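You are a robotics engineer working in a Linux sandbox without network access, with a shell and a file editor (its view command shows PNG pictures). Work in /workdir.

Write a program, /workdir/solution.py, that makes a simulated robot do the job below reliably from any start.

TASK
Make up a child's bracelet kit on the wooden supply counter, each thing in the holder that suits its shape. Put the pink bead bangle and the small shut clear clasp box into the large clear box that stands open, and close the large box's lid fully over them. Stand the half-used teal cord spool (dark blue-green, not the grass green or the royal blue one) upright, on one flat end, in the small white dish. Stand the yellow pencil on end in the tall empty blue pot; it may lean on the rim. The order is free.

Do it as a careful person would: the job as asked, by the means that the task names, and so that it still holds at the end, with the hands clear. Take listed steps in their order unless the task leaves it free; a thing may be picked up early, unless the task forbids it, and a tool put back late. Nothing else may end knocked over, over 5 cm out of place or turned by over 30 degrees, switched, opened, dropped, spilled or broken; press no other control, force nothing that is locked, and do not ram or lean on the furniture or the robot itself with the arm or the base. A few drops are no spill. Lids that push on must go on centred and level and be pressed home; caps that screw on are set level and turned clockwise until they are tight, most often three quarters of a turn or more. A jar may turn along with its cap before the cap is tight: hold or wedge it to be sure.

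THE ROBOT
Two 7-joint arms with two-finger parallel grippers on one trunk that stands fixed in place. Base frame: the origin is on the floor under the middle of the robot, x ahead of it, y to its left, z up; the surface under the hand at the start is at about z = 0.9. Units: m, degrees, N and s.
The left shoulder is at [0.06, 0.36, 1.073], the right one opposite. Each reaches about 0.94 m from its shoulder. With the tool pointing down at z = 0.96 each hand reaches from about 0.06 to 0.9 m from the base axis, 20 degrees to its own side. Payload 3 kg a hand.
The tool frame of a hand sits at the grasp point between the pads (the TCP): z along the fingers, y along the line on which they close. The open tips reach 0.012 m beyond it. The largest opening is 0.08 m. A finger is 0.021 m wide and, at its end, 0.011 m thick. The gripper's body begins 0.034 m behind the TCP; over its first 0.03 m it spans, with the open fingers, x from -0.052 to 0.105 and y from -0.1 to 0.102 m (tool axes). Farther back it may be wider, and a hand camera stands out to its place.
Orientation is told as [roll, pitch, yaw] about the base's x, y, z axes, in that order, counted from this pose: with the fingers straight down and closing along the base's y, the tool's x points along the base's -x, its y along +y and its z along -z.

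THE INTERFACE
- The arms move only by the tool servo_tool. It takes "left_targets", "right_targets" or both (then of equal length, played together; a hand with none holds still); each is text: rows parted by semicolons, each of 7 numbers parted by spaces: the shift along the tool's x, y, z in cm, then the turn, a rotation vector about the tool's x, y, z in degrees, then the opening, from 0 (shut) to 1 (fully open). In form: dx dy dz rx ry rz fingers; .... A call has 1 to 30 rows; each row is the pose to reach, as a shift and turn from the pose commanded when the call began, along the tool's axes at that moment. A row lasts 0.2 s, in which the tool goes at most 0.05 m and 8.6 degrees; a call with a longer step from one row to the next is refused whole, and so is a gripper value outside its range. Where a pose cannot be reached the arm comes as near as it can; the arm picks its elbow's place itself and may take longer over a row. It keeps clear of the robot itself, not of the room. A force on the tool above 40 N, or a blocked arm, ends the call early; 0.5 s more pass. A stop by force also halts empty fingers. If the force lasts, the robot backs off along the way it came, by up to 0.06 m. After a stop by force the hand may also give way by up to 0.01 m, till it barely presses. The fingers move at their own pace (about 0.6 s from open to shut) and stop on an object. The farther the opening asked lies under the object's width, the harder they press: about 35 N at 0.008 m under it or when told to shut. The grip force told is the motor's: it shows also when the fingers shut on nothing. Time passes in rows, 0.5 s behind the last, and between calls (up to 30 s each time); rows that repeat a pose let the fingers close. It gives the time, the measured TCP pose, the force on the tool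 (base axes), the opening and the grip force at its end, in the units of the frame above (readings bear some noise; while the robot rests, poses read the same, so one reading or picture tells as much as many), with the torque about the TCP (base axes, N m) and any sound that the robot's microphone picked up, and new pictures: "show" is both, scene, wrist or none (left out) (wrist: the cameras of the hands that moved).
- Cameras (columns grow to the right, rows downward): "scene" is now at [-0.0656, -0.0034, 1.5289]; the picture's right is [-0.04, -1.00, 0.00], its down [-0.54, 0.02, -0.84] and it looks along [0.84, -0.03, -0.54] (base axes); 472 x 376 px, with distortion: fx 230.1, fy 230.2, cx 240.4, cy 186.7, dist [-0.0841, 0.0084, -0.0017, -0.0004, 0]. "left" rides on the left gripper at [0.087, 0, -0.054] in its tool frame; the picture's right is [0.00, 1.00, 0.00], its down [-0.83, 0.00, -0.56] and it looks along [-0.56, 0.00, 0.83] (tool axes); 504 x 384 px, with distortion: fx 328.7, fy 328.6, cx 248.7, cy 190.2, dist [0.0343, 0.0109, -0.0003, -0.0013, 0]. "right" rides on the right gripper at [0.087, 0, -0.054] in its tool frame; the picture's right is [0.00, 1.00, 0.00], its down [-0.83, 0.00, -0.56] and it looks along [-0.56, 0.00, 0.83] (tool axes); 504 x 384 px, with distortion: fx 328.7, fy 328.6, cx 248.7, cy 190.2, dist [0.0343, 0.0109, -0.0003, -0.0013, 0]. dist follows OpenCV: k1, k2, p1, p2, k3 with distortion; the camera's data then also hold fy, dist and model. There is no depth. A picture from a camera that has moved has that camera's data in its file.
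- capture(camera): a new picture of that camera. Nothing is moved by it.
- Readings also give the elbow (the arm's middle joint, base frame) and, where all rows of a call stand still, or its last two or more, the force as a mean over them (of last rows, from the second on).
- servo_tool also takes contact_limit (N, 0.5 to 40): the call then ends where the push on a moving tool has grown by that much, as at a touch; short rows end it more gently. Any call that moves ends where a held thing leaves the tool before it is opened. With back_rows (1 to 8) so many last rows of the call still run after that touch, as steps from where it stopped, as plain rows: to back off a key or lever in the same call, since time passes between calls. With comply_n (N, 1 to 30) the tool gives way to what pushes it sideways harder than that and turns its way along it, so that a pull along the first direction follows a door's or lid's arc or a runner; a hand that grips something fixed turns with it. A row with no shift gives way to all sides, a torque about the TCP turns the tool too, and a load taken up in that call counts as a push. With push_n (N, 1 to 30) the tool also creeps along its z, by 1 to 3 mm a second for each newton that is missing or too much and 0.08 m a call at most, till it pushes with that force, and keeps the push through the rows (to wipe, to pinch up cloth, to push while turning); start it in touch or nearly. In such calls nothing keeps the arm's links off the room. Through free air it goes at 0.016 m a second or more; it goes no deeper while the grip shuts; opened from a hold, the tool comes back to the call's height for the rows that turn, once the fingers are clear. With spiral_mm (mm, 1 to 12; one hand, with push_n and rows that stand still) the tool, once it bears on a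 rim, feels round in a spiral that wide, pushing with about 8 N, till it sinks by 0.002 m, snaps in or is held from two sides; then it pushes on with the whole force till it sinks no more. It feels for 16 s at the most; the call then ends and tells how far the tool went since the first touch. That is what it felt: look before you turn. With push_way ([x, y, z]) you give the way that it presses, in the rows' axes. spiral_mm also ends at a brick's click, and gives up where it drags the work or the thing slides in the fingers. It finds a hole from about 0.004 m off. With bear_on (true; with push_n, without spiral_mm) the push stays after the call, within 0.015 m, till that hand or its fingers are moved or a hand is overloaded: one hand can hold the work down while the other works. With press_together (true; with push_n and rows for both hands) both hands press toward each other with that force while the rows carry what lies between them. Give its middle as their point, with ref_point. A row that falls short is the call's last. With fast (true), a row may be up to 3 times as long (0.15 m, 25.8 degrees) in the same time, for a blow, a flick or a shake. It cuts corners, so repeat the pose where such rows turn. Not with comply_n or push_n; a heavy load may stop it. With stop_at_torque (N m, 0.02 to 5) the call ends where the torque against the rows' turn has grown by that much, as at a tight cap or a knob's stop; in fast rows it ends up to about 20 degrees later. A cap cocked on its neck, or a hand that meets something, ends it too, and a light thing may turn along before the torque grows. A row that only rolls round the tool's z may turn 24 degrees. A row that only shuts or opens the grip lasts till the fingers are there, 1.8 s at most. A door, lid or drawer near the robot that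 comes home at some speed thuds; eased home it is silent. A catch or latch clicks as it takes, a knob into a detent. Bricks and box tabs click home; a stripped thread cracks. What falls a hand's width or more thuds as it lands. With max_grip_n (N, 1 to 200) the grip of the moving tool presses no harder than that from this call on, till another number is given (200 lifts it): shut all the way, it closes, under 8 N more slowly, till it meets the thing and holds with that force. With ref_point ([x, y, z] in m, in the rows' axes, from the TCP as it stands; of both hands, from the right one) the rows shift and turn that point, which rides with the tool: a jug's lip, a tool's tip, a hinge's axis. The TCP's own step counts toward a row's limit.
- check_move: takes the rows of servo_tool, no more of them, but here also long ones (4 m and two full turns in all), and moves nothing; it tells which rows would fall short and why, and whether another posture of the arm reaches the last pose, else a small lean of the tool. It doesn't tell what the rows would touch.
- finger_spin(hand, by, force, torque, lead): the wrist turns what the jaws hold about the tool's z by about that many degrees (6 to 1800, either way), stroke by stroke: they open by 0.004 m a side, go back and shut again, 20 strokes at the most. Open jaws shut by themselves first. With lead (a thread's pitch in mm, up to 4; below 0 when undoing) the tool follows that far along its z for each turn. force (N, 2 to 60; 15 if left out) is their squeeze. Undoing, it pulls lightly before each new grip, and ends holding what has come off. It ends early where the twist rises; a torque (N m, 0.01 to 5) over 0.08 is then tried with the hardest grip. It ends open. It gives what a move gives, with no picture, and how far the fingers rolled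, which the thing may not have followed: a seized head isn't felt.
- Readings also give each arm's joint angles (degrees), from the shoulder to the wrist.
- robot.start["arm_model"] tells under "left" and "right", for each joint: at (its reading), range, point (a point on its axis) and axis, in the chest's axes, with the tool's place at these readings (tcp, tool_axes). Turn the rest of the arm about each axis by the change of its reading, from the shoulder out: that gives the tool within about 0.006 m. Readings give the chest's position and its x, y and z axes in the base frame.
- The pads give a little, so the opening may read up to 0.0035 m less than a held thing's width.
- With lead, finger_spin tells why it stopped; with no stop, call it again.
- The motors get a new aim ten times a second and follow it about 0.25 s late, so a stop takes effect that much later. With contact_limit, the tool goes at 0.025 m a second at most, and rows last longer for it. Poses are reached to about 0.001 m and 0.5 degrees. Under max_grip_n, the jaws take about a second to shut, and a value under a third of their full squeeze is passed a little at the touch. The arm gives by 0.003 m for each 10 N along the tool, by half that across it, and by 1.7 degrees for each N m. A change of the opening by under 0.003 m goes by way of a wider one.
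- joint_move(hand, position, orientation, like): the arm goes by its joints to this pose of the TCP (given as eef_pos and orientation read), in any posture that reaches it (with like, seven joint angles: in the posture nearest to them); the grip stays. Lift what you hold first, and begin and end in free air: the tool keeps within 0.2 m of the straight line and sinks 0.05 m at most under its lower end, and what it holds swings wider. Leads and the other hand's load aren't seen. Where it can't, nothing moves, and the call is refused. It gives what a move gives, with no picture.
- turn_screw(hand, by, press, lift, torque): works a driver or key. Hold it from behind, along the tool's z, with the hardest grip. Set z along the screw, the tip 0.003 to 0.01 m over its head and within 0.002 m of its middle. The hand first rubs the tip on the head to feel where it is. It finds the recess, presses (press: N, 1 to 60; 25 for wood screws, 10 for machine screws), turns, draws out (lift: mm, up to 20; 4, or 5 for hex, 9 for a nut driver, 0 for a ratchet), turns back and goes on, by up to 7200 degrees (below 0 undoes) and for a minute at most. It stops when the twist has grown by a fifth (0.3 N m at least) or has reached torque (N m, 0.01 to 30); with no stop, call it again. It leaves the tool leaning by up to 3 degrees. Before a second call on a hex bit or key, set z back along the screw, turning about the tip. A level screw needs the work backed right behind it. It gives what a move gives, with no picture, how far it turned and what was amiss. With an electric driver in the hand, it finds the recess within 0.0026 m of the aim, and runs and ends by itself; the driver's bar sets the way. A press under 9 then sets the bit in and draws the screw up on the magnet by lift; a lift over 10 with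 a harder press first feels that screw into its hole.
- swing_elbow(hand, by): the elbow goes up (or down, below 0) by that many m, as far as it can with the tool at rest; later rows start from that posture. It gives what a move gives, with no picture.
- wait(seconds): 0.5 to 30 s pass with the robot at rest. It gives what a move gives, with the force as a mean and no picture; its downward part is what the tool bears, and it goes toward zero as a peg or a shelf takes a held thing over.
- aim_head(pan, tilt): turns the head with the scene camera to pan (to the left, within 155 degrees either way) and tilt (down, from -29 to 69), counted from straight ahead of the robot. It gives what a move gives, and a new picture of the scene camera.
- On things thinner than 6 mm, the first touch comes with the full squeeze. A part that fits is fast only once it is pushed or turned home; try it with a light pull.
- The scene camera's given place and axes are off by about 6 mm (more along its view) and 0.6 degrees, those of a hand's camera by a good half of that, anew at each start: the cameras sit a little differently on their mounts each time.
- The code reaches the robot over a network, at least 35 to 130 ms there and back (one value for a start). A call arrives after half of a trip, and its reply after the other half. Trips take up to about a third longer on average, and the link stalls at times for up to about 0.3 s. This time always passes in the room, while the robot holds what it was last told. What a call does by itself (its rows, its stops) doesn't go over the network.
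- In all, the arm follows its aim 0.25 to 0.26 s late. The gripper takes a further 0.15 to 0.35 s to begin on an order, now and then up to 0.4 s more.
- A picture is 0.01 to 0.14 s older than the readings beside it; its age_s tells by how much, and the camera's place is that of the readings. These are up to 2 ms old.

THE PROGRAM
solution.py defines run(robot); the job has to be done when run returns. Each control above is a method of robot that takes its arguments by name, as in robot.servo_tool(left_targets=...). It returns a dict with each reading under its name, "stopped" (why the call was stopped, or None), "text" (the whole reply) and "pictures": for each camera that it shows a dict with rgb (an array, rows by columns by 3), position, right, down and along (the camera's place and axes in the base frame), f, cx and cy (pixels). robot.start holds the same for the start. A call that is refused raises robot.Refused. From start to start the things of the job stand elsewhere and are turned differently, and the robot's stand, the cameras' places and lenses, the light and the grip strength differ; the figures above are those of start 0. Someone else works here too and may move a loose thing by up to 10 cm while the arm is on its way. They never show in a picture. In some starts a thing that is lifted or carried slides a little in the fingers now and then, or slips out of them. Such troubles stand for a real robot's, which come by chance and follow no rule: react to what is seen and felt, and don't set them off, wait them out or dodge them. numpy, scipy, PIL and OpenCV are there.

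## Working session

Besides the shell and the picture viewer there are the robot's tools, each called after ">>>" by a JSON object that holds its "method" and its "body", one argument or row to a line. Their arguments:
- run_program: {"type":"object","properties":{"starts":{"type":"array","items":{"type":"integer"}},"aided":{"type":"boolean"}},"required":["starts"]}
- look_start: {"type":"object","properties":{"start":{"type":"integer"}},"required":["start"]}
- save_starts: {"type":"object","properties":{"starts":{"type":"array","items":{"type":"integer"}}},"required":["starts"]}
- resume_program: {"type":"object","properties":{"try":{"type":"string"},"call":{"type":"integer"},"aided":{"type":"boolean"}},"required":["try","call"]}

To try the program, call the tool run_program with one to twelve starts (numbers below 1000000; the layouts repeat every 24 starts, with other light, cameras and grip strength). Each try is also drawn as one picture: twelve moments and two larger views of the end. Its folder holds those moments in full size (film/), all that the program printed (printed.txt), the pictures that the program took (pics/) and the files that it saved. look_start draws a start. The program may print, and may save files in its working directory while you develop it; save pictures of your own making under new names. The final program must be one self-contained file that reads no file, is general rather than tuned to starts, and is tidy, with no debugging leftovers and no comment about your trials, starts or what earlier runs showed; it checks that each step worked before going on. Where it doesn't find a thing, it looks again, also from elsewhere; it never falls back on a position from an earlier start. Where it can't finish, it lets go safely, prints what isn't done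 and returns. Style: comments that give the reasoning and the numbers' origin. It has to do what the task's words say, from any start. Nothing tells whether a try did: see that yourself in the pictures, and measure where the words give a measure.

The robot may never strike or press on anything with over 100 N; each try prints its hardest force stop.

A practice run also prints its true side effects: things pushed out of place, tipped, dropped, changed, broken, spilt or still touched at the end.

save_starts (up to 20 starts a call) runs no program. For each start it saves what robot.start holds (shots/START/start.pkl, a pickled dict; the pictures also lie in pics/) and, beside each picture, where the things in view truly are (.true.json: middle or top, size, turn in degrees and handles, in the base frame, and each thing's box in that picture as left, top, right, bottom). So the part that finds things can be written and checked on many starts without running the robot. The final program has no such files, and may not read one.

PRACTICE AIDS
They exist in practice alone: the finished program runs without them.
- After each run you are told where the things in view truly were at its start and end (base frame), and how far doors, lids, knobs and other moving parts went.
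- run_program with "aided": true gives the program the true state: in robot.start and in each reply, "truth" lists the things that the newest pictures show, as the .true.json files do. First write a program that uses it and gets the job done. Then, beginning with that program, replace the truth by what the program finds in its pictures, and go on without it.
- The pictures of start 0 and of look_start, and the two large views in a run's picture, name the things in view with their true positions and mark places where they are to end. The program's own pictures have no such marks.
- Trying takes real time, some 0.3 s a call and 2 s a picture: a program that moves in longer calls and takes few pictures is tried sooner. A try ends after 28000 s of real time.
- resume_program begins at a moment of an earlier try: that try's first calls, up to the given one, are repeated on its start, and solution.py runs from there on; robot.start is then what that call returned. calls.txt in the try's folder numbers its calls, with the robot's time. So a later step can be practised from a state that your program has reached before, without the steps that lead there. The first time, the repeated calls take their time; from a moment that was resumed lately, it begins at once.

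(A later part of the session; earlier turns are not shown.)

```bash
cd /workdir; cat src/6_job.py
```

```text
# ------------------------------------------------------------------------------ the job

STEPS = {"clasp": "the clasp box is not in the large box", "bangle": "the bangle is not in the large box",
         "lid": "the large box is not shut", "spool": "the spool does not stand in the dish",
         "pencil": "the pencil does not stand in the pot"}
# From 0.35 m over these places the hands' cameras have the whole counter in view, most of it twice.
SURVEY = {"right": ((0.42, -0.40), (0.55, -0.40), (0.58, -0.14), (0.42, -0.14)),
          "left": ((0.42, 0.30), (0.56, 0.24), (0.46, 0.04))}


class Job:
    def __init__(self, robot):
        self.robot = robot
        self.arms = [Arm(robot, "right"), Arm(robot, "left")]
        self.sight = Sight(robot, self.arms)
        self.planner = Planner(self.sight, self.arms)
        self.at = self.sight.at
        self.turns = itertools.cycle((0, 20, -20))      # each survey looks from other angles
        self.pressed = False                            # the lid was felt to be home

    # ---- moving about

    def travel(self, arm, pose, opening=None):
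        """Goes to a pose by a clear way; tells whether it arrived."""
        way = self.planner.route(arm, pose, opening or 0.0, detours=100)
        return bool(way) and arm.follow(way, opening)

    def withdraw(self, arm):
        """Goes back as it came, out of a tight place, until there is a clear way on."""
        while arm.trail and not self.planner.route(arm, arm.home):
            arm.move([arm.trail.pop()])

    def park(self, arm):
        for _ in range(3):
            if apart(arm.aim, arm.home) > 0.03:
                self.withdraw(arm)
                self.travel(arm, arm.home)

    def use(self, arm):
        """Takes the other arm out of this one's way."""
        for other in self.arms:
            if other is not arm:
                self.park(other)

    def first(self, choices):
        """The first (option, way) that the robot's own check lets pass."""
        for option, way in choices:
            self.use(option.arm)
            if option.arm.reaches(way + option.poses[1:]):
                return option, way
        return None, None

    # ---- looking

    def survey(self):
        turn, shots = next(self.turns), []
        for arm in self.arms:
            self.use(arm)
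            self.withdraw(arm)
            for x, y in SURVEY[arm.side]:
                if self.travel(arm, np.array([x, y, TABLE + 0.35, turn, 0, 0]), OPENING):
                    shots.append(self.sight.shoot(arm))
        for arm in self.arms:
            self.park(arm)
        if shots:
            self.sight.chart(shots)

    def look(self, arm, *names):
        """Renews the places of things from where the hand is; tells whether it saw them all."""
        views = [self.sight.view(self.sight.shoot(arm))]
        return all([self.sight.track(views, name) for name in names])

    def views_of(self, name, arms):
        """Yields ever more views of a thing's last place, each new one from another side."""
        views = []
        for arm in arms:
            # What has been moved may stand anywhere near: straight up is the safe way out.
            raised = shifted(arm.aim, (TABLE + 0.18 - arm.aim[2]) * UP)
            if raised[2] > arm.aim[2] + 0.02 and self.planner.route(arm, raised) and arm.reaches([raised]):
                self.travel(arm, raised)
        for _ in range(3):
            option, way = self.first(self.planner.lookouts(arms, name, [view.eye for view in views]))
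            if option and option.arm.follow(way):
                views.append(self.sight.view(self.sight.shoot(option.arm)))
                yield views

    def seek(self, name, arms):
        """Looks for a thing round its last place; tells whether it was found."""
        return any(self.sight.track(views[-1:], name) or (len(views) > 1 and self.sight.track(views, name))
                   for views in self.views_of(name, arms))

    def locate(self, name):
        """Makes sure of a thing's place, by as wide a search as it takes."""
        for search_again in (False, True, True):
            if search_again and not self.sight.knows(name):
                self.survey()
            if name in self.sight.unsure and name in self.at:
                self.seek(name, self.arms)
        return self.sight.knows(name)

    # ---- picking up

    def choose(self, name):
        """The best plan to bring a thing to its holder; failing that, to a stop on the way."""
        for aside in (False, True):
            for plan, poses in self.planner.transfers(name, aside):
                self.use(plan.arm)
                if plan.arm.reaches(poses):
                    return plan
        return None

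    def pick(self, plan):
        """Grips a thing and lifts it; tells whether it is held."""
        arm, grip, name = plan.arm, plan.grip, plan.grip.hold.name
        planned, cloud, pose = self.at[name], self.planner.cloud([name]), plan.pose
        if not self.travel(arm, plan.start, grip.opening):
            self.sight.unsure.add(name)
            return False
        # Someone may move the thing while the arm is on its way: it is looked at from 8 cm
        # and again with the fingertips just over it.  If it has gone far, the plan is void.
        for distance in (0.03, 0.022):
            if not (self.look(arm, name) and self.at[name].is_near(planned, 0.015, 12)):
                break
            pose = pose_of(self.at[name] @ planned.inverse @ frame_of(plan.pose), pose[3])
            if arm.clearance(pose, cloud, grip.opening) < 0.002 or not arm.move([backed(pose, distance)], stride=0.02):
                break
        else:
            if self.take(arm, grip, pose):
                return True
            self.sight.unsure.add(name)
        arm.move([shifted(pose, plan.start[:3] - plan.pose[:3])], stride=0.02)
        if not self.sight.knows(name):
            self.look(arm, name)
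        return False

    def take(self, arm, grip, pose):
        """Goes down the last bit, shuts the fingers and lifts."""
        hold = grip.hold
        # Flat things need the tips right down on the counter, which is felt for.
        met = arm.feel(pose if hold.name == "spool" else backed(pose, -0.006))
        if not met or arm.aim[2] < pose[2] + 0.003:
            if met:
                arm.move([shifted(arm.aim, 0.001 * UP)], rest=0)
            # The thing's height in the hand follows from where the hand has stopped.
            hold = hold._replace(frame=frame_of(shifted(pose, (arm.aim[2] - pose[2]) * UP)).inverse @ frame_of(pose) @ hold.frame)
            arm.grip(grip.force)
            # The pads give by up to 3.5 mm.
            if abs(arm.width - hold.width) < 0.0045:
                arm.hold = hold
                arm.move([shifted(arm.aim, 0.035 * UP)], stride=0.012)
                return self.still_holds(arm)
            arm.set_fingers(grip.opening)
        self.planner.failed.append(pose)
        return False

    def still_holds(self, arm):
        hold = arm.hold
        if arm.width < hold.width - 0.005:
            print(f"The {hold.name} slipped out of the fingers.")
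            arm.hold = None
            below = arm.tool @ hold.frame
            self.at[hold.name] = step(*below.origin[:2], TABLE, below.yaw * (hold.name in YAWS))
            self.sight.unsure.add(hold.name)
            arm.set_fingers(min(hold.width + 0.02, OPENING))
        return bool(arm.hold)

    # ---- setting down

    def put(self, arm, aside):
        """Brings the held thing to its holder, or to a stop, and lets go of it there."""
        name, checked = arm.hold.name, False
        for attempt in range(10):
            aside = aside or attempt >= 7 or not self.sight.knows(HOLDER[name])
            option, way = self.first(self.planner.carries(arm, aside))
            if not option:
                if aside:
                    self.withdraw(arm)
                aside = True
                continue
            # The hand only goes down from where it has just seen the holder and its load.
            ready = checked and apart(arm.aim, option.poses[0]) < 0.025
            arrived = arm.move(way, stride=0.02) if ready else arm.follow(way)
            if not self.still_holds(arm):
                return
            checked = arrived and not ready and self.check(arm, aside)
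            if arrived and ready and self.land(arm, *option.poses, aside):
                return
            if not self.still_holds(arm):
                return

    def check(self, arm, aside):
        """Looks at the held thing and its holder; tells whether the hand is still over that."""
        name, holder = arm.hold.name, HOLDER[arm.hold.name]
        if name == "pencil":
            # With the hand tipped over, only the head's camera has the pot in view.
            view = self.sight.head_view()
            self.sight.read_hold(arm, view)
            there = aside or self.sight.watch_pot(view)
        else:
            shot = self.sight.shoot(arm)
            self.sight.read_hold(arm, self.sight.view(shot._replace(load=[])))
            there = aside or self.sight.track([self.sight.view(shot)], holder)
        if not there:
            self.seek(holder, [arm])
        return there

    def land(self, arm, above, pose, aside):
        """Lowers the held thing till it bears and lets go; tells whether it did."""
        name, holder = arm.hold.name, HOLDER[arm.hold.name]
        way = unit(above[:3] - pose[:3])
        below = shifted(pose, -0.004 * way)
        if name == "pencil" and not aside:
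            # Its length under the fingers may be 1 cm less than was seen.
            deeper = shifted(below, -0.012 * UP)
            if arm.clearance(deeper, self.planner.cloud(), arm.width) > 0.003:
                below = deeper
            met = arm.feel(shifted(pose, 0.06 * way))
        else:
            met = not arm.move([shifted(pose, 0.045 * way)], stride=0.02, rest=0)
        if not met:
            arm.feel(below)
        if arm.width < arm.hold.width - 0.005:
            return False
        # A thing that stops well short of its place has met a rim.
        landed = arm.aim[2] < pose[2] + {"spool": 0.008, "pencil": 0.02}.get(name, 0.022)
        if landed and name == "pencil" and not aside:
            before = self.at[holder]
            landed = self.sight.watch_pot(self.sight.head_view()) and self.at[holder].is_near(before, 0.025, 1)
        if not landed:
            self.planner.failed.append(pose)
            arm.move([above], stride=0.02)
            return False
        arm.move([shifted(arm.aim, 0.001 * UP)], rest=0)
        hold, pose = arm.hold, arm.aim
        arm.set_fingers(min(arm.width + (0.03 if name == "pencil" else 0.008), OPENING))
        arm.hold = None
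        left = frame_of(pose) @ hold.frame
        self.sight.unsure.add(name)
        if name == "pencil" and not aside:
            self.at[name] = left
            arm.move([backed(pose, 0.06)], stride=0.015)
        else:
            # A thing that has landed tipped settles flat.
            floor = TABLE + (0 if aside else BOX_FLOOR if holder == "box" else DISH_FLOOR)
            self.at[name] = step(*left.place(HALF[name][2] * UP)[:2], floor, left.yaw * (name in YAWS))
            arm.move([shifted(pose, 0.022 * UP), above], stride=0.012)
            self.look(arm, *[holder] * (not aside), name)
        self.withdraw(arm)
        return True

    def make_room(self):
        """Slides the clasp box to its end of the large box, so that the bangle lies beside it."""
        if not self.sight.is_in("clasp") or self.planner.room("clasp") >= 0.019:
            return
        option, way = self.first(self.planner.shoves())
        if not option:
            return
        arm, (above, behind, end) = option.arm, option.poses
        if not arm.follow(way):
            return
        arm.set_fingers(0.0)
        before = self.at["clasp"]
        if self.look(arm, "box", "clasp") and self.at["clasp"].is_near(before, 0.004, 5):
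            if not arm.feel(behind):
                arm.feel(end, 4.0)
                pushed = unit(end[:3] - behind[:3])
                self.at["clasp"] = step(*pushed * max((arm.aim - behind)[:3] @ pushed - 0.008, 0)) @ before
                arm.move([shifted(arm.aim, -0.008 * pushed)], rest=0)
            arm.move([shifted(arm.aim, 0.06 * UP)], stride=0.02)
            self.look(arm, "box", "clasp")
        self.withdraw(arm)

    def bring(self, name):
        """Takes a thing to its holder, and again as often as it is seen not to be there."""
        for _ in range(10):
            if not (self.locate(HOLDER[name]) and self.locate(name)):
                return
            if self.sight.is_in(name) and not self.sight.sticks_out(name):
                return
            if HOLDER[name] == "box" and self.sight.lid < 60:
                return
            if HOLDER[name] == "box" and self.planner.lid_is_in_the_way():
                self.swing_lid(WIDE)
            if name == "bangle":
                self.make_room()
            plan = self.choose(name)
            if not plan:
                return
            if self.pick(plan):
                self.put(plan.arm, plan.aside)
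            if plan.arm.hold:
                self.let_go(plan.arm)

    def let_go(self, arm):
        """The last resort with a load: straight down till it bears."""
        lowest = (arm.tool @ arm.hold.frame).place(hull(arm.hold.name))[:, 2].min()
        pose, name = arm.aim, arm.hold.name
        arm.feel(shifted(pose, (TABLE - lowest) * UP))
        self.at[name] = step(*(arm.tool @ arm.hold.frame).origin[:2], TABLE)
        self.sight.unsure.add(name)
        arm.set_fingers(min(arm.width + 0.01, OPENING))
        arm.hold = None
        arm.move([pose], stride=0.02)

    # ---- the lid

    def lid_is_there(self, arm):
        """Whether the hand's camera shows the lid, or else its box, where it was last seen."""
        views, box, lid = [self.sight.view(self.sight.shoot(arm))], self.at["box"], self.sight.lid
        return ((self.sight.read_lid(views) and abs(self.sight.lid - lid) < 5)
                or (self.sight.track(views, "box") and self.at["box"].is_near(box, 0.008, 5)))

    def swing_lid(self, angle):
        """Pushes the lid to an angle, and a shut one home; tells whether there was a way to try."""
        option, way = self.first(self.planner.swings(angle))
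        if not option:
            return False
        arm, (_, beside, *arc) = option.arm, option.poses
        # The lid yields to under 1 N; 5 N mean that something else is in the way.
        ready = arm.follow(way, OPENING * (angle == AJAR)) and self.lid_is_there(arm)
        done = ready and not arm.feel(beside) and arm.move(arc, stride=0.005, rest=0, contact_limit=5.0)
        if done:
            self.sight.lid = angle
        if done and angle <= SHUT:
            met = arm.feel(shifted(arm.aim, -0.04 * UP), 6.0)
            lowest = arm.tool.place(corners(*hand_boxes(0.0)[0]))[:, 2].min()
            done = self.pressed = met and abs(lowest - TABLE - BOX[2] - LID_T) < 0.005
        if not done:
            self.planner.failed.append(beside)
        arm.move([backed(arm.aim, 0.04)], stride=0.015)
        for views in self.views_of("box", [arm]):
            if self.sight.read_lid(views[-1:]) or (self.sight.track(views[-1:], "box") and self.sight.read_lid(views[-1:])):
                break
        return True

    def shut_lid(self):
        for _ in range(5):
            if self.is_done("lid") or not (self.is_done("clasp") and self.is_done("bangle") and self.locate("box")):
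                return
            # A lid that stands at the edge of the arm's reach is first drawn nearer.
            if not (self.swing_lid(min(self.sight.lid, SHUT)) or (self.sight.lid > AJAR + 10 and self.swing_lid(AJAR))):
                return

    # ---- all of it

    def is_done(self, step_name):
        if step_name == "lid":
            return self.pressed and self.sight.lid < 8
        return self.sight.is_in(step_name)

    def work(self):
        # Tilted 40 degrees, the head has the counter in the middle of its view.
        self.robot.aim_head(pan=0, tilt=40)
        self.survey()
        # What could not be done may be possible once the other things are out of the way.
        for name in list(STEPS) * 2:
            try:
                self.shut_lid() if name == "lid" else self.bring(name)
            except self.robot.Refused as refusal:
                print(f"A move was refused: {refusal}")
                for arm in self.arms:
                    if arm.hold:
                        self.let_go(arm)
        for arm in self.arms:
            self.park(arm)
        missing = [text for name, text in STEPS.items() if not self.is_done(name)]
        print("Not done: " + "; ".join(missing) + "." if missing else "The kit is made up.")


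def run(robot):
    Job(robot).work()
```

```bash
cd /workdir; cat src/5_plan.py
```

```text
# ------------------------------------------------------------------- what is in the way

def tube(foot, top, height, base=0.0, centre=(0.0, 0.0), stretch=1.0):
    """Points about 1 cm apart on the wall of a round thing."""
    shares = np.linspace(0, 1, int(height / 0.014) + 2)
    count = int(2 * np.pi * max(foot, top) * max(stretch, 1) / 0.011) + 4
    return np.vstack([circle(foot + s * (top - foot), base + s * height, count, centre, stretch) for s in shares])


def plate(a, b, c):
    """Points about 1 cm apart on the rectangle with the corner a and its neighbours b and c."""
    a, b, c = np.array([a, b, c], float)
    u, v = (np.linspace(0, 1, int(np.linalg.norm(e - a) / 0.011) + 2) for e in (b, c))
    return (a + u[:, None, None] * (b - a) + v[None, :, None] * (c - a)).reshape(-1, 3)


def walls(x, y, z):
    ends = [(-x, -y), (x, -y), (x, y), (-x, y)]
    return np.vstack([plate((*a, z), (*b, z), (*a, 0.008)) for a, b in zip(ends, ends[1:] + ends)])


def top_face(half):
    return plate(half * [-1, -1, 2], half * [1, -1, 2], half * [-1, 1, 2])


# Each thing as points in its own frame.  The lamp's shade hangs 0.195 m before its foot.
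BODIES = {
    "box": walls(*BOX * [0.5, 0.5, 1]),
    "clasp": top_face(HALF["clasp"]),
    "bangle": circle(RING_R + 0.003, BEAD, 20),
    "spool": tube(SPOOL_R, SPOOL_R, SPOOL_H),
    "dish": tube(0.033, DISH_R, DISH_H),
    "pencil": top_face(HALF["pencil"]),
    "pot": tube(POT_FOOT_R, POT_R, POT_H),
    "jar": np.vstack([tube(0.038, 0.038, 0.102), circle(0.02, 0.102, 10)]),
    "bottle": np.vstack([tube(0.032, 0.032, 0.16, stretch=1.8), tube(0.022, 0.022, 0.11, 0.16, stretch=2.7)]),
    "lamp": np.vstack([tube(0.087, 0.08, 0.022), line((0, 0, 0.02), (0.03, 0, 0.28), 20),
                       line((0.03, 0, 0.28), (-0.14, 0, 0.42), 15), tube(0.075, 0.04, 0.16, 0.3, (-0.195, 0))]),
}
# The catch's tab stands out 8 mm from the inner side of the lid's free edge.
LID_BODY = np.vstack([plate((-BOX[0] / 2, 0, 0.003), (BOX[0] / 2, 0, 0.003), (-BOX[0] / 2, -BOX[1], 0.003)),
                      line((-0.01, -BOX[1], -0.008), (0.01, -BOX[1], -0.008), 3)])
HEIGHTS = TABLE + np.array([0.0, 0.09, 0.125, 0.16, 0.2, 0.24, 0.29, 0.35])


def find_route(arm, start, end, cloud, width, hold=None, detours=0):
    """The lowest clear way between two poses, as a list of poses, or None.

    Low ways come first, so that a thing which slips has not far to fall.  Besides rising,
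    a way may draw back toward the robot, which gives reach and leads round tall things.
    Where none of these is clear, so many random detours are tried.
    """
    ends = [(p, arm.clearance(p, cloud, width, hold) - 0.003) for p in (start, end)]

    def is_clear(pose):
        # 2.5 cm covers the errors of sight and of following; close by the ends less has to do.
        need = min(0.025, *(gap + 0.15 * apart(pose, p) for p, gap in ends))
        return ((apart(pose, start) < 0.04 or np.isfinite(arm.strain(pose)))
                and arm.clearance(pose, cloud, width, hold) >= need)

    @functools.cache
    def leg_is_clear(a, b):
        poses = blend(np.array(a), np.array(b), 0.025, 12)
        return all(map(is_clear, poses[::-4])) and all(map(is_clear, poses))

    def via(pose, height, back=0.0, ease=0.0):
        turned = pose + ease * (start + end - 2 * pose)
        return np.array([max(pose[0] - back, min(pose[0], 0.55)), pose[1], max(pose[2], height), *turned[3:]])

    def ways():
        kinds = itertools.product(HEIGHTS, (0.0, 0.07, 0.15, 0.26), (0.0, 0.4), (False, True), (False, True))
        for height, back, ease, rise_first, sink_last in sorted(kinds, key=lambda k: k[0] + 0.4 * k[1] + 0.1 * k[2]):
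            yield ([via(start, height)] * rise_first + [via(p, height, back, ease) for p in (start, end)]
                   + [via(end, height)] * sink_last + [end])
        random = np.random.default_rng(0)
        leaving, coming = [start], [end]
        for _ in range(detours):
            for poses in (leaving, coming):
                pose = poses[0] + random.normal([-0.05, 0, 0.08, 0, 0, 0], [0.07, 0.08, 0.06, 25, 12, 12])
                if leg_is_clear(tuple(poses[0]), tuple(pose)):
                    poses.append(pose)
        yield from ([a, b, end] for a, b in sorted(itertools.product(leaving, coming), key=lambda p: apart(*p))[:detours])

    for poses in ways():
        way = [b for a, b in zip([start] + poses, poses) if apart(a, b) > 1e-6] or [end]
        if all(leg_is_clear(tuple(a), tuple(b)) for a, b in zip([start] + way, way)):
            return way
    return None


Option = namedtuple("Option", "cost arm poses extra", defaults=(None,))


def cheapest(options, cloud, width):
    """Yields the feasible options, the best first.

    The arm's strain and the want of room add to the cost.  As they only ever add, they are
    worked out for an option only when it has come to the front of the queue.
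    """
    def crowding(arm, pose):
        # Sight is good to some 3 mm from close by.
        gap = arm.clearance(pose, cloud, width)
        return 4 * max(0, 1 - gap / 0.025) ** 2 if gap >= 0.004 else np.inf

    tests = [Arm.strain, crowding]
    queue = [(option.cost, number, 0) for number, option in enumerate(options)]
    heapq.heapify(queue)
    while queue:
        cost, number, passed = heapq.heappop(queue)
        option, worst = options[number], 0.0
        if passed == len(tests):
            yield option._replace(cost=cost)
            continue
        for pose in reversed(option.poses):
            worst = max(worst, tests[passed](option.arm, pose))
            if worst == np.inf:
                break
        else:
            heapq.heappush(queue, (cost + worst, number, passed + 1))


# ---------------------------------------------------------------------- grips and goals

# How the thing will be held, the opening to come down with, and the squeeze.
Grip = namedtuple("Grip", "cost hold opening force")
# The frame at which a thing is to be let go, and the shift to where it comes in from.
Goal = namedtuple("Goal", "cost frame lift")


def pitched(yaw, pitch):
    """Tool axes with level pads; a pitch above 0 lowers the camera's side of the hand."""
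    return rot(z=yaw) @ rot(y=-pitch) @ DOWN


def tip_height(pitch):
    """How high the grasp point is when a corner of the fingertips is 1 mm over the counter."""
    a = np.radians(abs(pitch))
    return TIP * np.cos(a) + FINGER_HALF * np.sin(a) + 0.001


def grips_for(name):
    """All the ways to take hold of a thing."""
    def grip(cost, point, yaw, pitch, width, opening, force):
        tool = Frame(np.array(point, float), pitched(yaw, pitch))
        return Grip(cost, Hold(name, tool.inverse, width), opening, force)

    if name == "clasp":
        # Across its width; only where that fails across its length, which leaves 6 mm a side.
        # 15 N hold it and do not spring its lid.
        for pitch in (0, 8, -8, 16, -16, 24, -24, -31, -38):
            for slide in (0, 0.012, -0.012):
                yield grip(40 * abs(slide), (slide, 0, tip_height(pitch)), 0, pitch, CLASP[1], 0.068, 15)
            yield grip(1, (0, 0, tip_height(pitch)), 90, pitch, CLASP[0], OPENING, 15)
    elif name == "bangle":
        # One finger inside the ring and one outside: so it can be laid close to a wall.
        for pitch, side in itertools.product((0, 10, -10, 22, -22, -34), (1, -1)):
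            yield grip(0, (0, side * RING_R, tip_height(pitch)), 0, pitch, BEAD, 0.036, 20)
    elif name == "spool":
        # By its upper flange, so that the fingers stay over the rim of the dish.  The steep
        # pitches serve for a spool that lies on its side.
        for pitch in (0, 12, -12, 22, -22, -32, -42, 45, -55):
            yield grip(0, (0, 0, SPOOL_H - 0.002), 0, pitch, 2 * SPOOL_R, OPENING, 20)
    else:
        # Near the end that will be on top, the fingers slanting toward the other one: the
        # hand then stays over the pot's rim and need not be laid flat.  The +x end goes down.
        for back, slant, side in itertools.product((0.06, 0.045), (0, 12, 24), (1, -1)):
            yield grip((24 - 2 * slant) / 30 + 20 * (0.06 - back), (-back, 0, tip_height(slant)),
                       90 - 90 * side, side * slant, PENCIL_D, 0.036, 25)


def likenesses(name):
    """The turns that leave a thing's outline as it is, with a cost for each."""
    if name == "pencil":
        return [(0.0, step(yaw=180)), (0.8, step())]        # rather on its rubber than on its point
    spins = [step(yaw=yaw) for yaw in range(0, 360, 15 if name in ROUND else 180)]
    ends = [step(), Frame(SPOOL_H * UP, rot(x=180))] if name == "spool" else [step()]
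    return [(0.0, end @ spin) for end in ends for spin in spins]


def box_goals(hold, box, free_end, floor):
    """Places in the large box: for the bangle toward its free end (+1 or -1 along x).

    The hand's long body has to run along the hinge, the camera away from the lid, and the
    fingers' thick roots need 3 cm to the end walls: so both grasp points lie near the
    middle, a little to the front.  A thing may land slightly tipped; it then settles.
    """
    x = free_end * (0.033 if hold.name == "bangle" else -0.008)
    for flip, skew, tip in itertools.product((90, -90), range(-21, 22, 7), range(-12, 13, 4)):
        lying = rot(x=tip) @ rot(z=flip + skew)
        tool = Frame(np.zeros(3), lying) @ hold.frame.inverse
        if tool.axes[1, 0] > -0.7 or (hold.name == "bangle" and tool.origin[0] * free_end > 0):
            continue
        low = (hull(hold.name) @ lying.T).min(0)
        for spare, fall, cost in ((0.010, 0.0, 0.0), (0.006, 0.0, 0.3), (0.006, 0.01, 1.5), (0.014, 0.01, 1.5)):
            origin = np.array([x, spare - BOX_INNER[1] - low[1], floor + fall - low[2]])
            yield Goal(cost + abs(skew) / 14 + abs(tip) / 10, box @ Frame(origin, lying), (0.057 - floor - fall) * UP)


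def pot_goals(hold, pot):
    """The pencil goes in over the pot's middle, and ends leaning 11 degrees, 6 mm short of the rim.

    Let go, it only nods onto the rim, and stands too steep for its foot to slide away.
    """
    for toward, spin in itertools.product(range(0, 360, 45), range(0, 360, 20)):
        side = pot @ step(yaw=toward)
        frame = (side @ Frame(np.array([0.026, 0, 0.004]), rot(y=11) @ rot(z=spin) @ rot(y=90))
                 @ step(x=-PENCIL_L / 2, z=-PENCIL_D / 2))
        if (frame @ hold.frame.inverse).axes[2, 2] < -0.09:
            yield Goal(0, frame, side.axes @ [-0.026, 0, POT_H + 0.02])


# ----------------------------------------------------------------------------- planning

# aside: the thing is only to be set down on the way.
Plan = namedtuple("Plan", "arm grip start pose aside")
# Angles that the lid is pushed to; its hinge holds it up to 45 degrees off upright.
SHUT, AJAR, WIDE = 10, 70, 126


class Planner:
    """Works out the moves from what was last seen.  Each kind comes as a ranked choice."""

    def __init__(self, sight, arms):
        self.sight, self.at, self.arms = sight, sight.at, arms
        self.failed = []                  # poses at which a grip or a landing went wrong

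    def cloud(self, without=(), lid=None):
        """Points on all that stands on the counter, the lid as it is or at a given angle."""
        without = [*without, *(arm.hold.name for arm in self.arms if arm.hold)]
        parts = [np.zeros((1, 3))] + [frame.place(BODIES[name]) for name, frame in self.at.items() if name not in without]
        if "box" in self.at and "lid" not in without:
            parts.append((self.at["box"] @ hinge(lid or self.sight.lid)).place(LID_BODY))
        return np.vstack(parts)

    def route(self, arm, pose, opening=0.0, detours=0):
        return find_route(arm, arm.aim, pose, self.cloud(), max(arm.width, opening), arm.hold, detours)

    def routed(self, options, opening=0.0):
        """Yields those of the first options to whose first pose there is a clear way, with that way."""
        options = list(itertools.islice(options, 12))
        for count, detours in ((12, 0), (4, 100)):
            for option in options[:count]:
                way = self.route(option.arm, option.poses[0], opening, detours)
                if way:
                    yield option, way

    def doubt(self, pose):
        """What went wrong once is tried another way first."""
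        return sum(apart(pose, other) < 0.02 for other in self.failed)

    # ---- where things are to go

    def along_box(self, name):
        return self.at["box"].local(self.at[name].place(hull(name)))

    def free_end(self):
        """The end of the large box (+1 or -1 along its x) that is left for the bangle."""
        for name, sign in (("clasp", -1), ("bangle", 1)):
            if self.sight.is_in(name):
                return sign if self.along_box(name)[:, 0].mean() > 0 else -sign
        shoulder = min((arm.shoulder for arm in self.arms), key=lambda s: abs(s[1] - self.at["box"].origin[1]))
        return 1 if self.at["box"].local(shoulder)[0] > 0 else -1

    def room(self, name):
        """How far from the large box's middle a thing in it keeps, toward its own end."""
        return (self.along_box(name)[:, 0] * self.free_end() * (1 if name == "bangle" else -1)).min()

    def goals(self, hold):
        holder = self.at[HOLDER[hold.name]]
        if hold.name == "spool":
            return [Goal(0, holder @ step(z=DISH_FLOOR, yaw=yaw), 0.075 * UP) for yaw in range(0, 360, 12)]
        if hold.name == "pencil":
            return list(pot_goals(hold, holder))
        # Where the other thing leaves no room, this one goes on top: 25 mm in all, in 34.
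        other = "clasp" if hold.name == "bangle" else "bangle"
        crowded = self.sight.is_in(other) and self.room(other) < 0.019
        return list(box_goals(hold, holder, self.free_end(), BOX_FLOOR + crowded * 2 * HALF[other][2]))

    def stops(self, name):
        """Places to put a thing down on the way: on bare wood, in easy reach, well off all else."""
        others, holder, stops = self.cloud([name])[:, :2], self.at[HOLDER[name]], []
        for x, y in itertools.product(np.arange(0.5, 0.76, 0.04), np.arange(-0.44, 0.33, 0.04)):
            room, covered = np.hypot(*(others - [x, y]).T).min(), self.sight.covered(x, y, HALF[name][0] + 0.03)
            if room > HALF[name][0] + 0.025 and covered < 0.08:
                cost = 20 * max(0, 0.13 - room) + 40 * covered + 4 * np.hypot(*(holder.origin[:2] - [x, y]))
                stops.append((cost, x, y))
        # Best turned as it is to lie in its holder.
        return [Goal(cost + abs(wrap(turn, 180)) / 60, step(x, y, TABLE, holder.yaw + 90 + turn), 0.05 * UP)
                for cost, x, y in sorted(stops)[:8] for turn in range(0, 360, 30)]

    def landings(self, arm, hold, goals, aside=False, lid=None):
        """Yields the options to set a held thing down: the pose above and the pose of release."""
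        options = [Option(goal.cost + self.doubt(pose), arm, [shifted(pose, goal.lift), pose])
                   for goal in goals for pose in arm.poses(goal.frame @ hold.frame.inverse)]
        # The fingers pass close over the dish's rim, but always the same way.
        cloud = self.cloud([hold.name] + ["dish"] * (hold.name == "spool" and not aside), lid)
        return cheapest(options, cloud, hold.width + 0.006)

    def lid_is_in_the_way(self):
        """Whether the hand would get into the large box much better with the lid wide open."""
        def cost(lid):
            return min((option.cost for grip in grips_for("bangle") for arm in self.arms for option in
                        itertools.islice(self.landings(arm, grip.hold, self.goals(grip.hold), lid=lid), 1)), default=99)
        return self.sight.lid < WIDE - 12 and cost(None) > cost(WIDE) + 1.2

    # ---- whole moves

    def transfers(self, name, aside):
        """Yields plans to bring a thing to its holder or to a stop, each with all of its poses."""
        cloud, stops, pairs = self.cloud([name]), aside and self.stops(name), []
        frames = [(cost, self.at[name] @ turn) for cost, turn in likenesses(name)]
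        for arm, grip in itertools.product(self.arms, grips_for(name)):
            tools = [(cost, frame @ grip.hold.frame.inverse) for cost, frame in frames]
            options = [Option(grip.cost + cost + short + self.doubt(pose), arm, [backed(pose, run_up), pose])
                       for cost, tool in tools if tool.axes[2, 2] < -0.5 for pose in arm.poses(tool)
                       for run_up, short in ((0.08, 0), (0.045, 1))]
            takes = list(itertools.islice(cheapest(options, cloud, grip.opening), 4))
            if takes:
                puts = self.landings(arm, grip.hold, stops if aside else self.goals(grip.hold), aside)
                for take, put in itertools.product(takes, itertools.islice(puts, 4)):
                    turning = abs(take.poses[1][3] - put.poses[1][3]) / 150 + abs(take.poses[1][3] - arm.aim[3]) / 500
                    pairs.append((take.cost + put.cost + turning, Plan(arm, grip, *take.poses, aside), put.poses))
        pairs = [pair[1:] for pair in sorted(pairs, key=lambda pair: pair[0])]
        for count, detours in ((25, 0), (4, 100)):
            for plan, (above, pose) in pairs[:count]:
                hold, lifted = plan.grip.hold, shifted(plan.pose, 0.035 * UP)
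                there = self.route(plan.arm, plan.start, plan.grip.opening, detours=detours)
                carry = there and find_route(plan.arm, lifted, above, cloud, hold.width, hold, detours)
                if carry:
                    yield plan, [*there, plan.pose, lifted, *carry, pose]

    def carries(self, arm, aside):
        """Ways to bring the held thing to its place, the nearer ones first."""
        goals = self.stops(arm.hold.name) if aside else self.goals(arm.hold)
        options = itertools.islice(self.landings(arm, arm.hold, goals, aside), 24)
        return self.routed(sorted(options, key=lambda option: option.cost + 4 * apart(option.poses[0], arm.aim)))

    def lookouts(self, arms, name, used):
        """Ways to bring a thing's last place into the middle of a hand camera's view.

        used: the places of the cameras that have looked already.
        """
        target, options = self.at[name].origin, []
        # The fingers take up the picture's foot, so the thing is best 28 degrees off their line.
        for arm, distance, yaw, pitch in itertools.product(arms, (0.28, 0.36), range(0, 360, 30), (0, 20, 40, -15)):
            tool = pitched(yaw, pitch)
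            sight_line = tool @ rot(y=-28) @ UP
            camera = target - distance * sight_line
            if name == "pencil" and abs(sight_line @ self.at[name].axes[:, 0]) > 0.9:
                continue                  # it would be seen end on
            for pose in arm.poses(Frame(camera - tool @ CAMERA, tool)):
                if all(np.linalg.norm(camera - other) > 0.14 for other in used):
                    options.append(Option(4 * apart(pose, arm.aim) + abs(pitch) / 40, arm, [pose]))
        return self.routed(cheapest(options, self.cloud(), OPENING))

    def shoves(self):
        """Ways to slide the clasp box to its end of the large box with the shut fingers."""
        box, end, options = self.at["box"], -self.free_end(), []
        # The fingers' side is 12 mm from their middle; they start 8 mm off and stop 3 mm early.
        start, stop = self.room("clasp") - 0.02, BOX_INNER[0] - CLASP[1] - 0.015
        y = self.along_box("clasp")[:, 1].mean()
        kinds = itertools.product(self.arms, range(-40, 25, 8), (0, 4, 7), (0, 10, -10), (0, -0.008))
        for arm, pitch, roll, skew, side in kinds:
            # Leaning back gives reach; the hand then has to be higher, to pass over the end wall.
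            height = BOX_FLOOR + 0.003 + 0.0005 * roll + tip_height(pitch)
            tool = Frame(np.array([end * start, y + side, height]), rot(y=-end * roll) @ pitched(90 + skew, pitch))
            for pose in arm.poses(box @ tool):
                poses = [shifted(pose, 0.045 * UP), pose, shifted(pose, end * (stop - start) * box.axes[:, 0])]
                options.append(Option(abs(skew) / 10 + 100 * abs(side) + 4 * apart(pose, arm.aim), arm, poses))
        return self.routed(cheapest(options, self.cloud(["clasp"]), 0.0))

    def swings(self, angle):
        """Ways to push the lid round to an angle with the fingertips, near its free edge.

        The fingers are shut.  Only to bring the lid ajar they are open, and the farther one
        pulls it: that reaches 7 cm more.  The poses are: above, beside the lid, along its arc.
        """
        box, lid, options = self.at["box"], self.sight.lid, []
        side, opening = -1 if angle == WIDE else 1, OPENING * (angle == AJAR)
        lids = [box @ hinge(a) for a in np.linspace(lid, angle, int(abs(lid - angle) / 12) + 2)]
        for x, radius in itertools.product((0, 0.035, -0.035, 0.06, -0.06), (0.092, 0.1)):
            # The lid's face is 4 mm off its hinge, and the fingers' side 12 mm off their middle.
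            # They end 2 cm from the free edge, so as not to slide off it.
            radii = np.linspace(radius, 0.09, len(lids))
            tips = [frame.place([x, -r, 0.002 + side * 0.014]) for frame, r in zip(lids, radii)]
            for arm, lean, yaw in itertools.product(self.arms, (0, 12, 24, 34, 44), range(0, 360, 20)):
                tool = rot(z=arm.heading(box.origin)) @ rot(y=-lean) @ rot(z=yaw) @ DOWN
                _, closing, (_, along, across) = tool.T @ lids[0].axes
                if opening and abs(closing[0]) > 0.35:
                    continue
                # Fingers that slant across the lid's edge have to start farther from its face.
                gap = (0.015 + (BOX[1] - radius) * max(side * across, 0)) / max(along, 0.4)
                start = tips[0] + side * gap * lids[0].axes[:, 2]
                finger = [0, np.sign(closing[2]) * (opening and opening / 2 + 0.012), TIP]
                for first in arm.poses(Frame(start - tool @ finger, tool)):
                    arc = [shifted(first, tip - start) for tip in [start] + tips]
                    above = backed(first, 0.035 + opening / 2)
                    cost = lean / 30 + 15 * abs(x) + 70 * radius + abs(first[3] - arm.aim[3]) / 200 + self.doubt(first)
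                    options.append(Option(cost, arm, [above, first, arc[len(arc) // 2], arc[-1]], arc))
        points = [frame.place(LID_BODY) for frame in lids[:1] + lids]

        def is_neat(arm, arc):
            """The hand comes in clear of the lid, and only the fingers touch it as it turns."""
            return (all(arm.clearance(backed(arc[0], by), points[0], 0.0, fingers=not opening) > 0.004 for by in (0, 0.018))
                    and all(arm.clearance(pose, near, 0.0, fingers=False) > 0.006 for pose, near in zip(arc, points)))

        return self.routed((option._replace(poses=option.poses[:1] + option.extra)
                            for option in cheapest(options, self.cloud(["lid"]), opening)
                            if is_neat(option.arm, option.extra)), opening)
```

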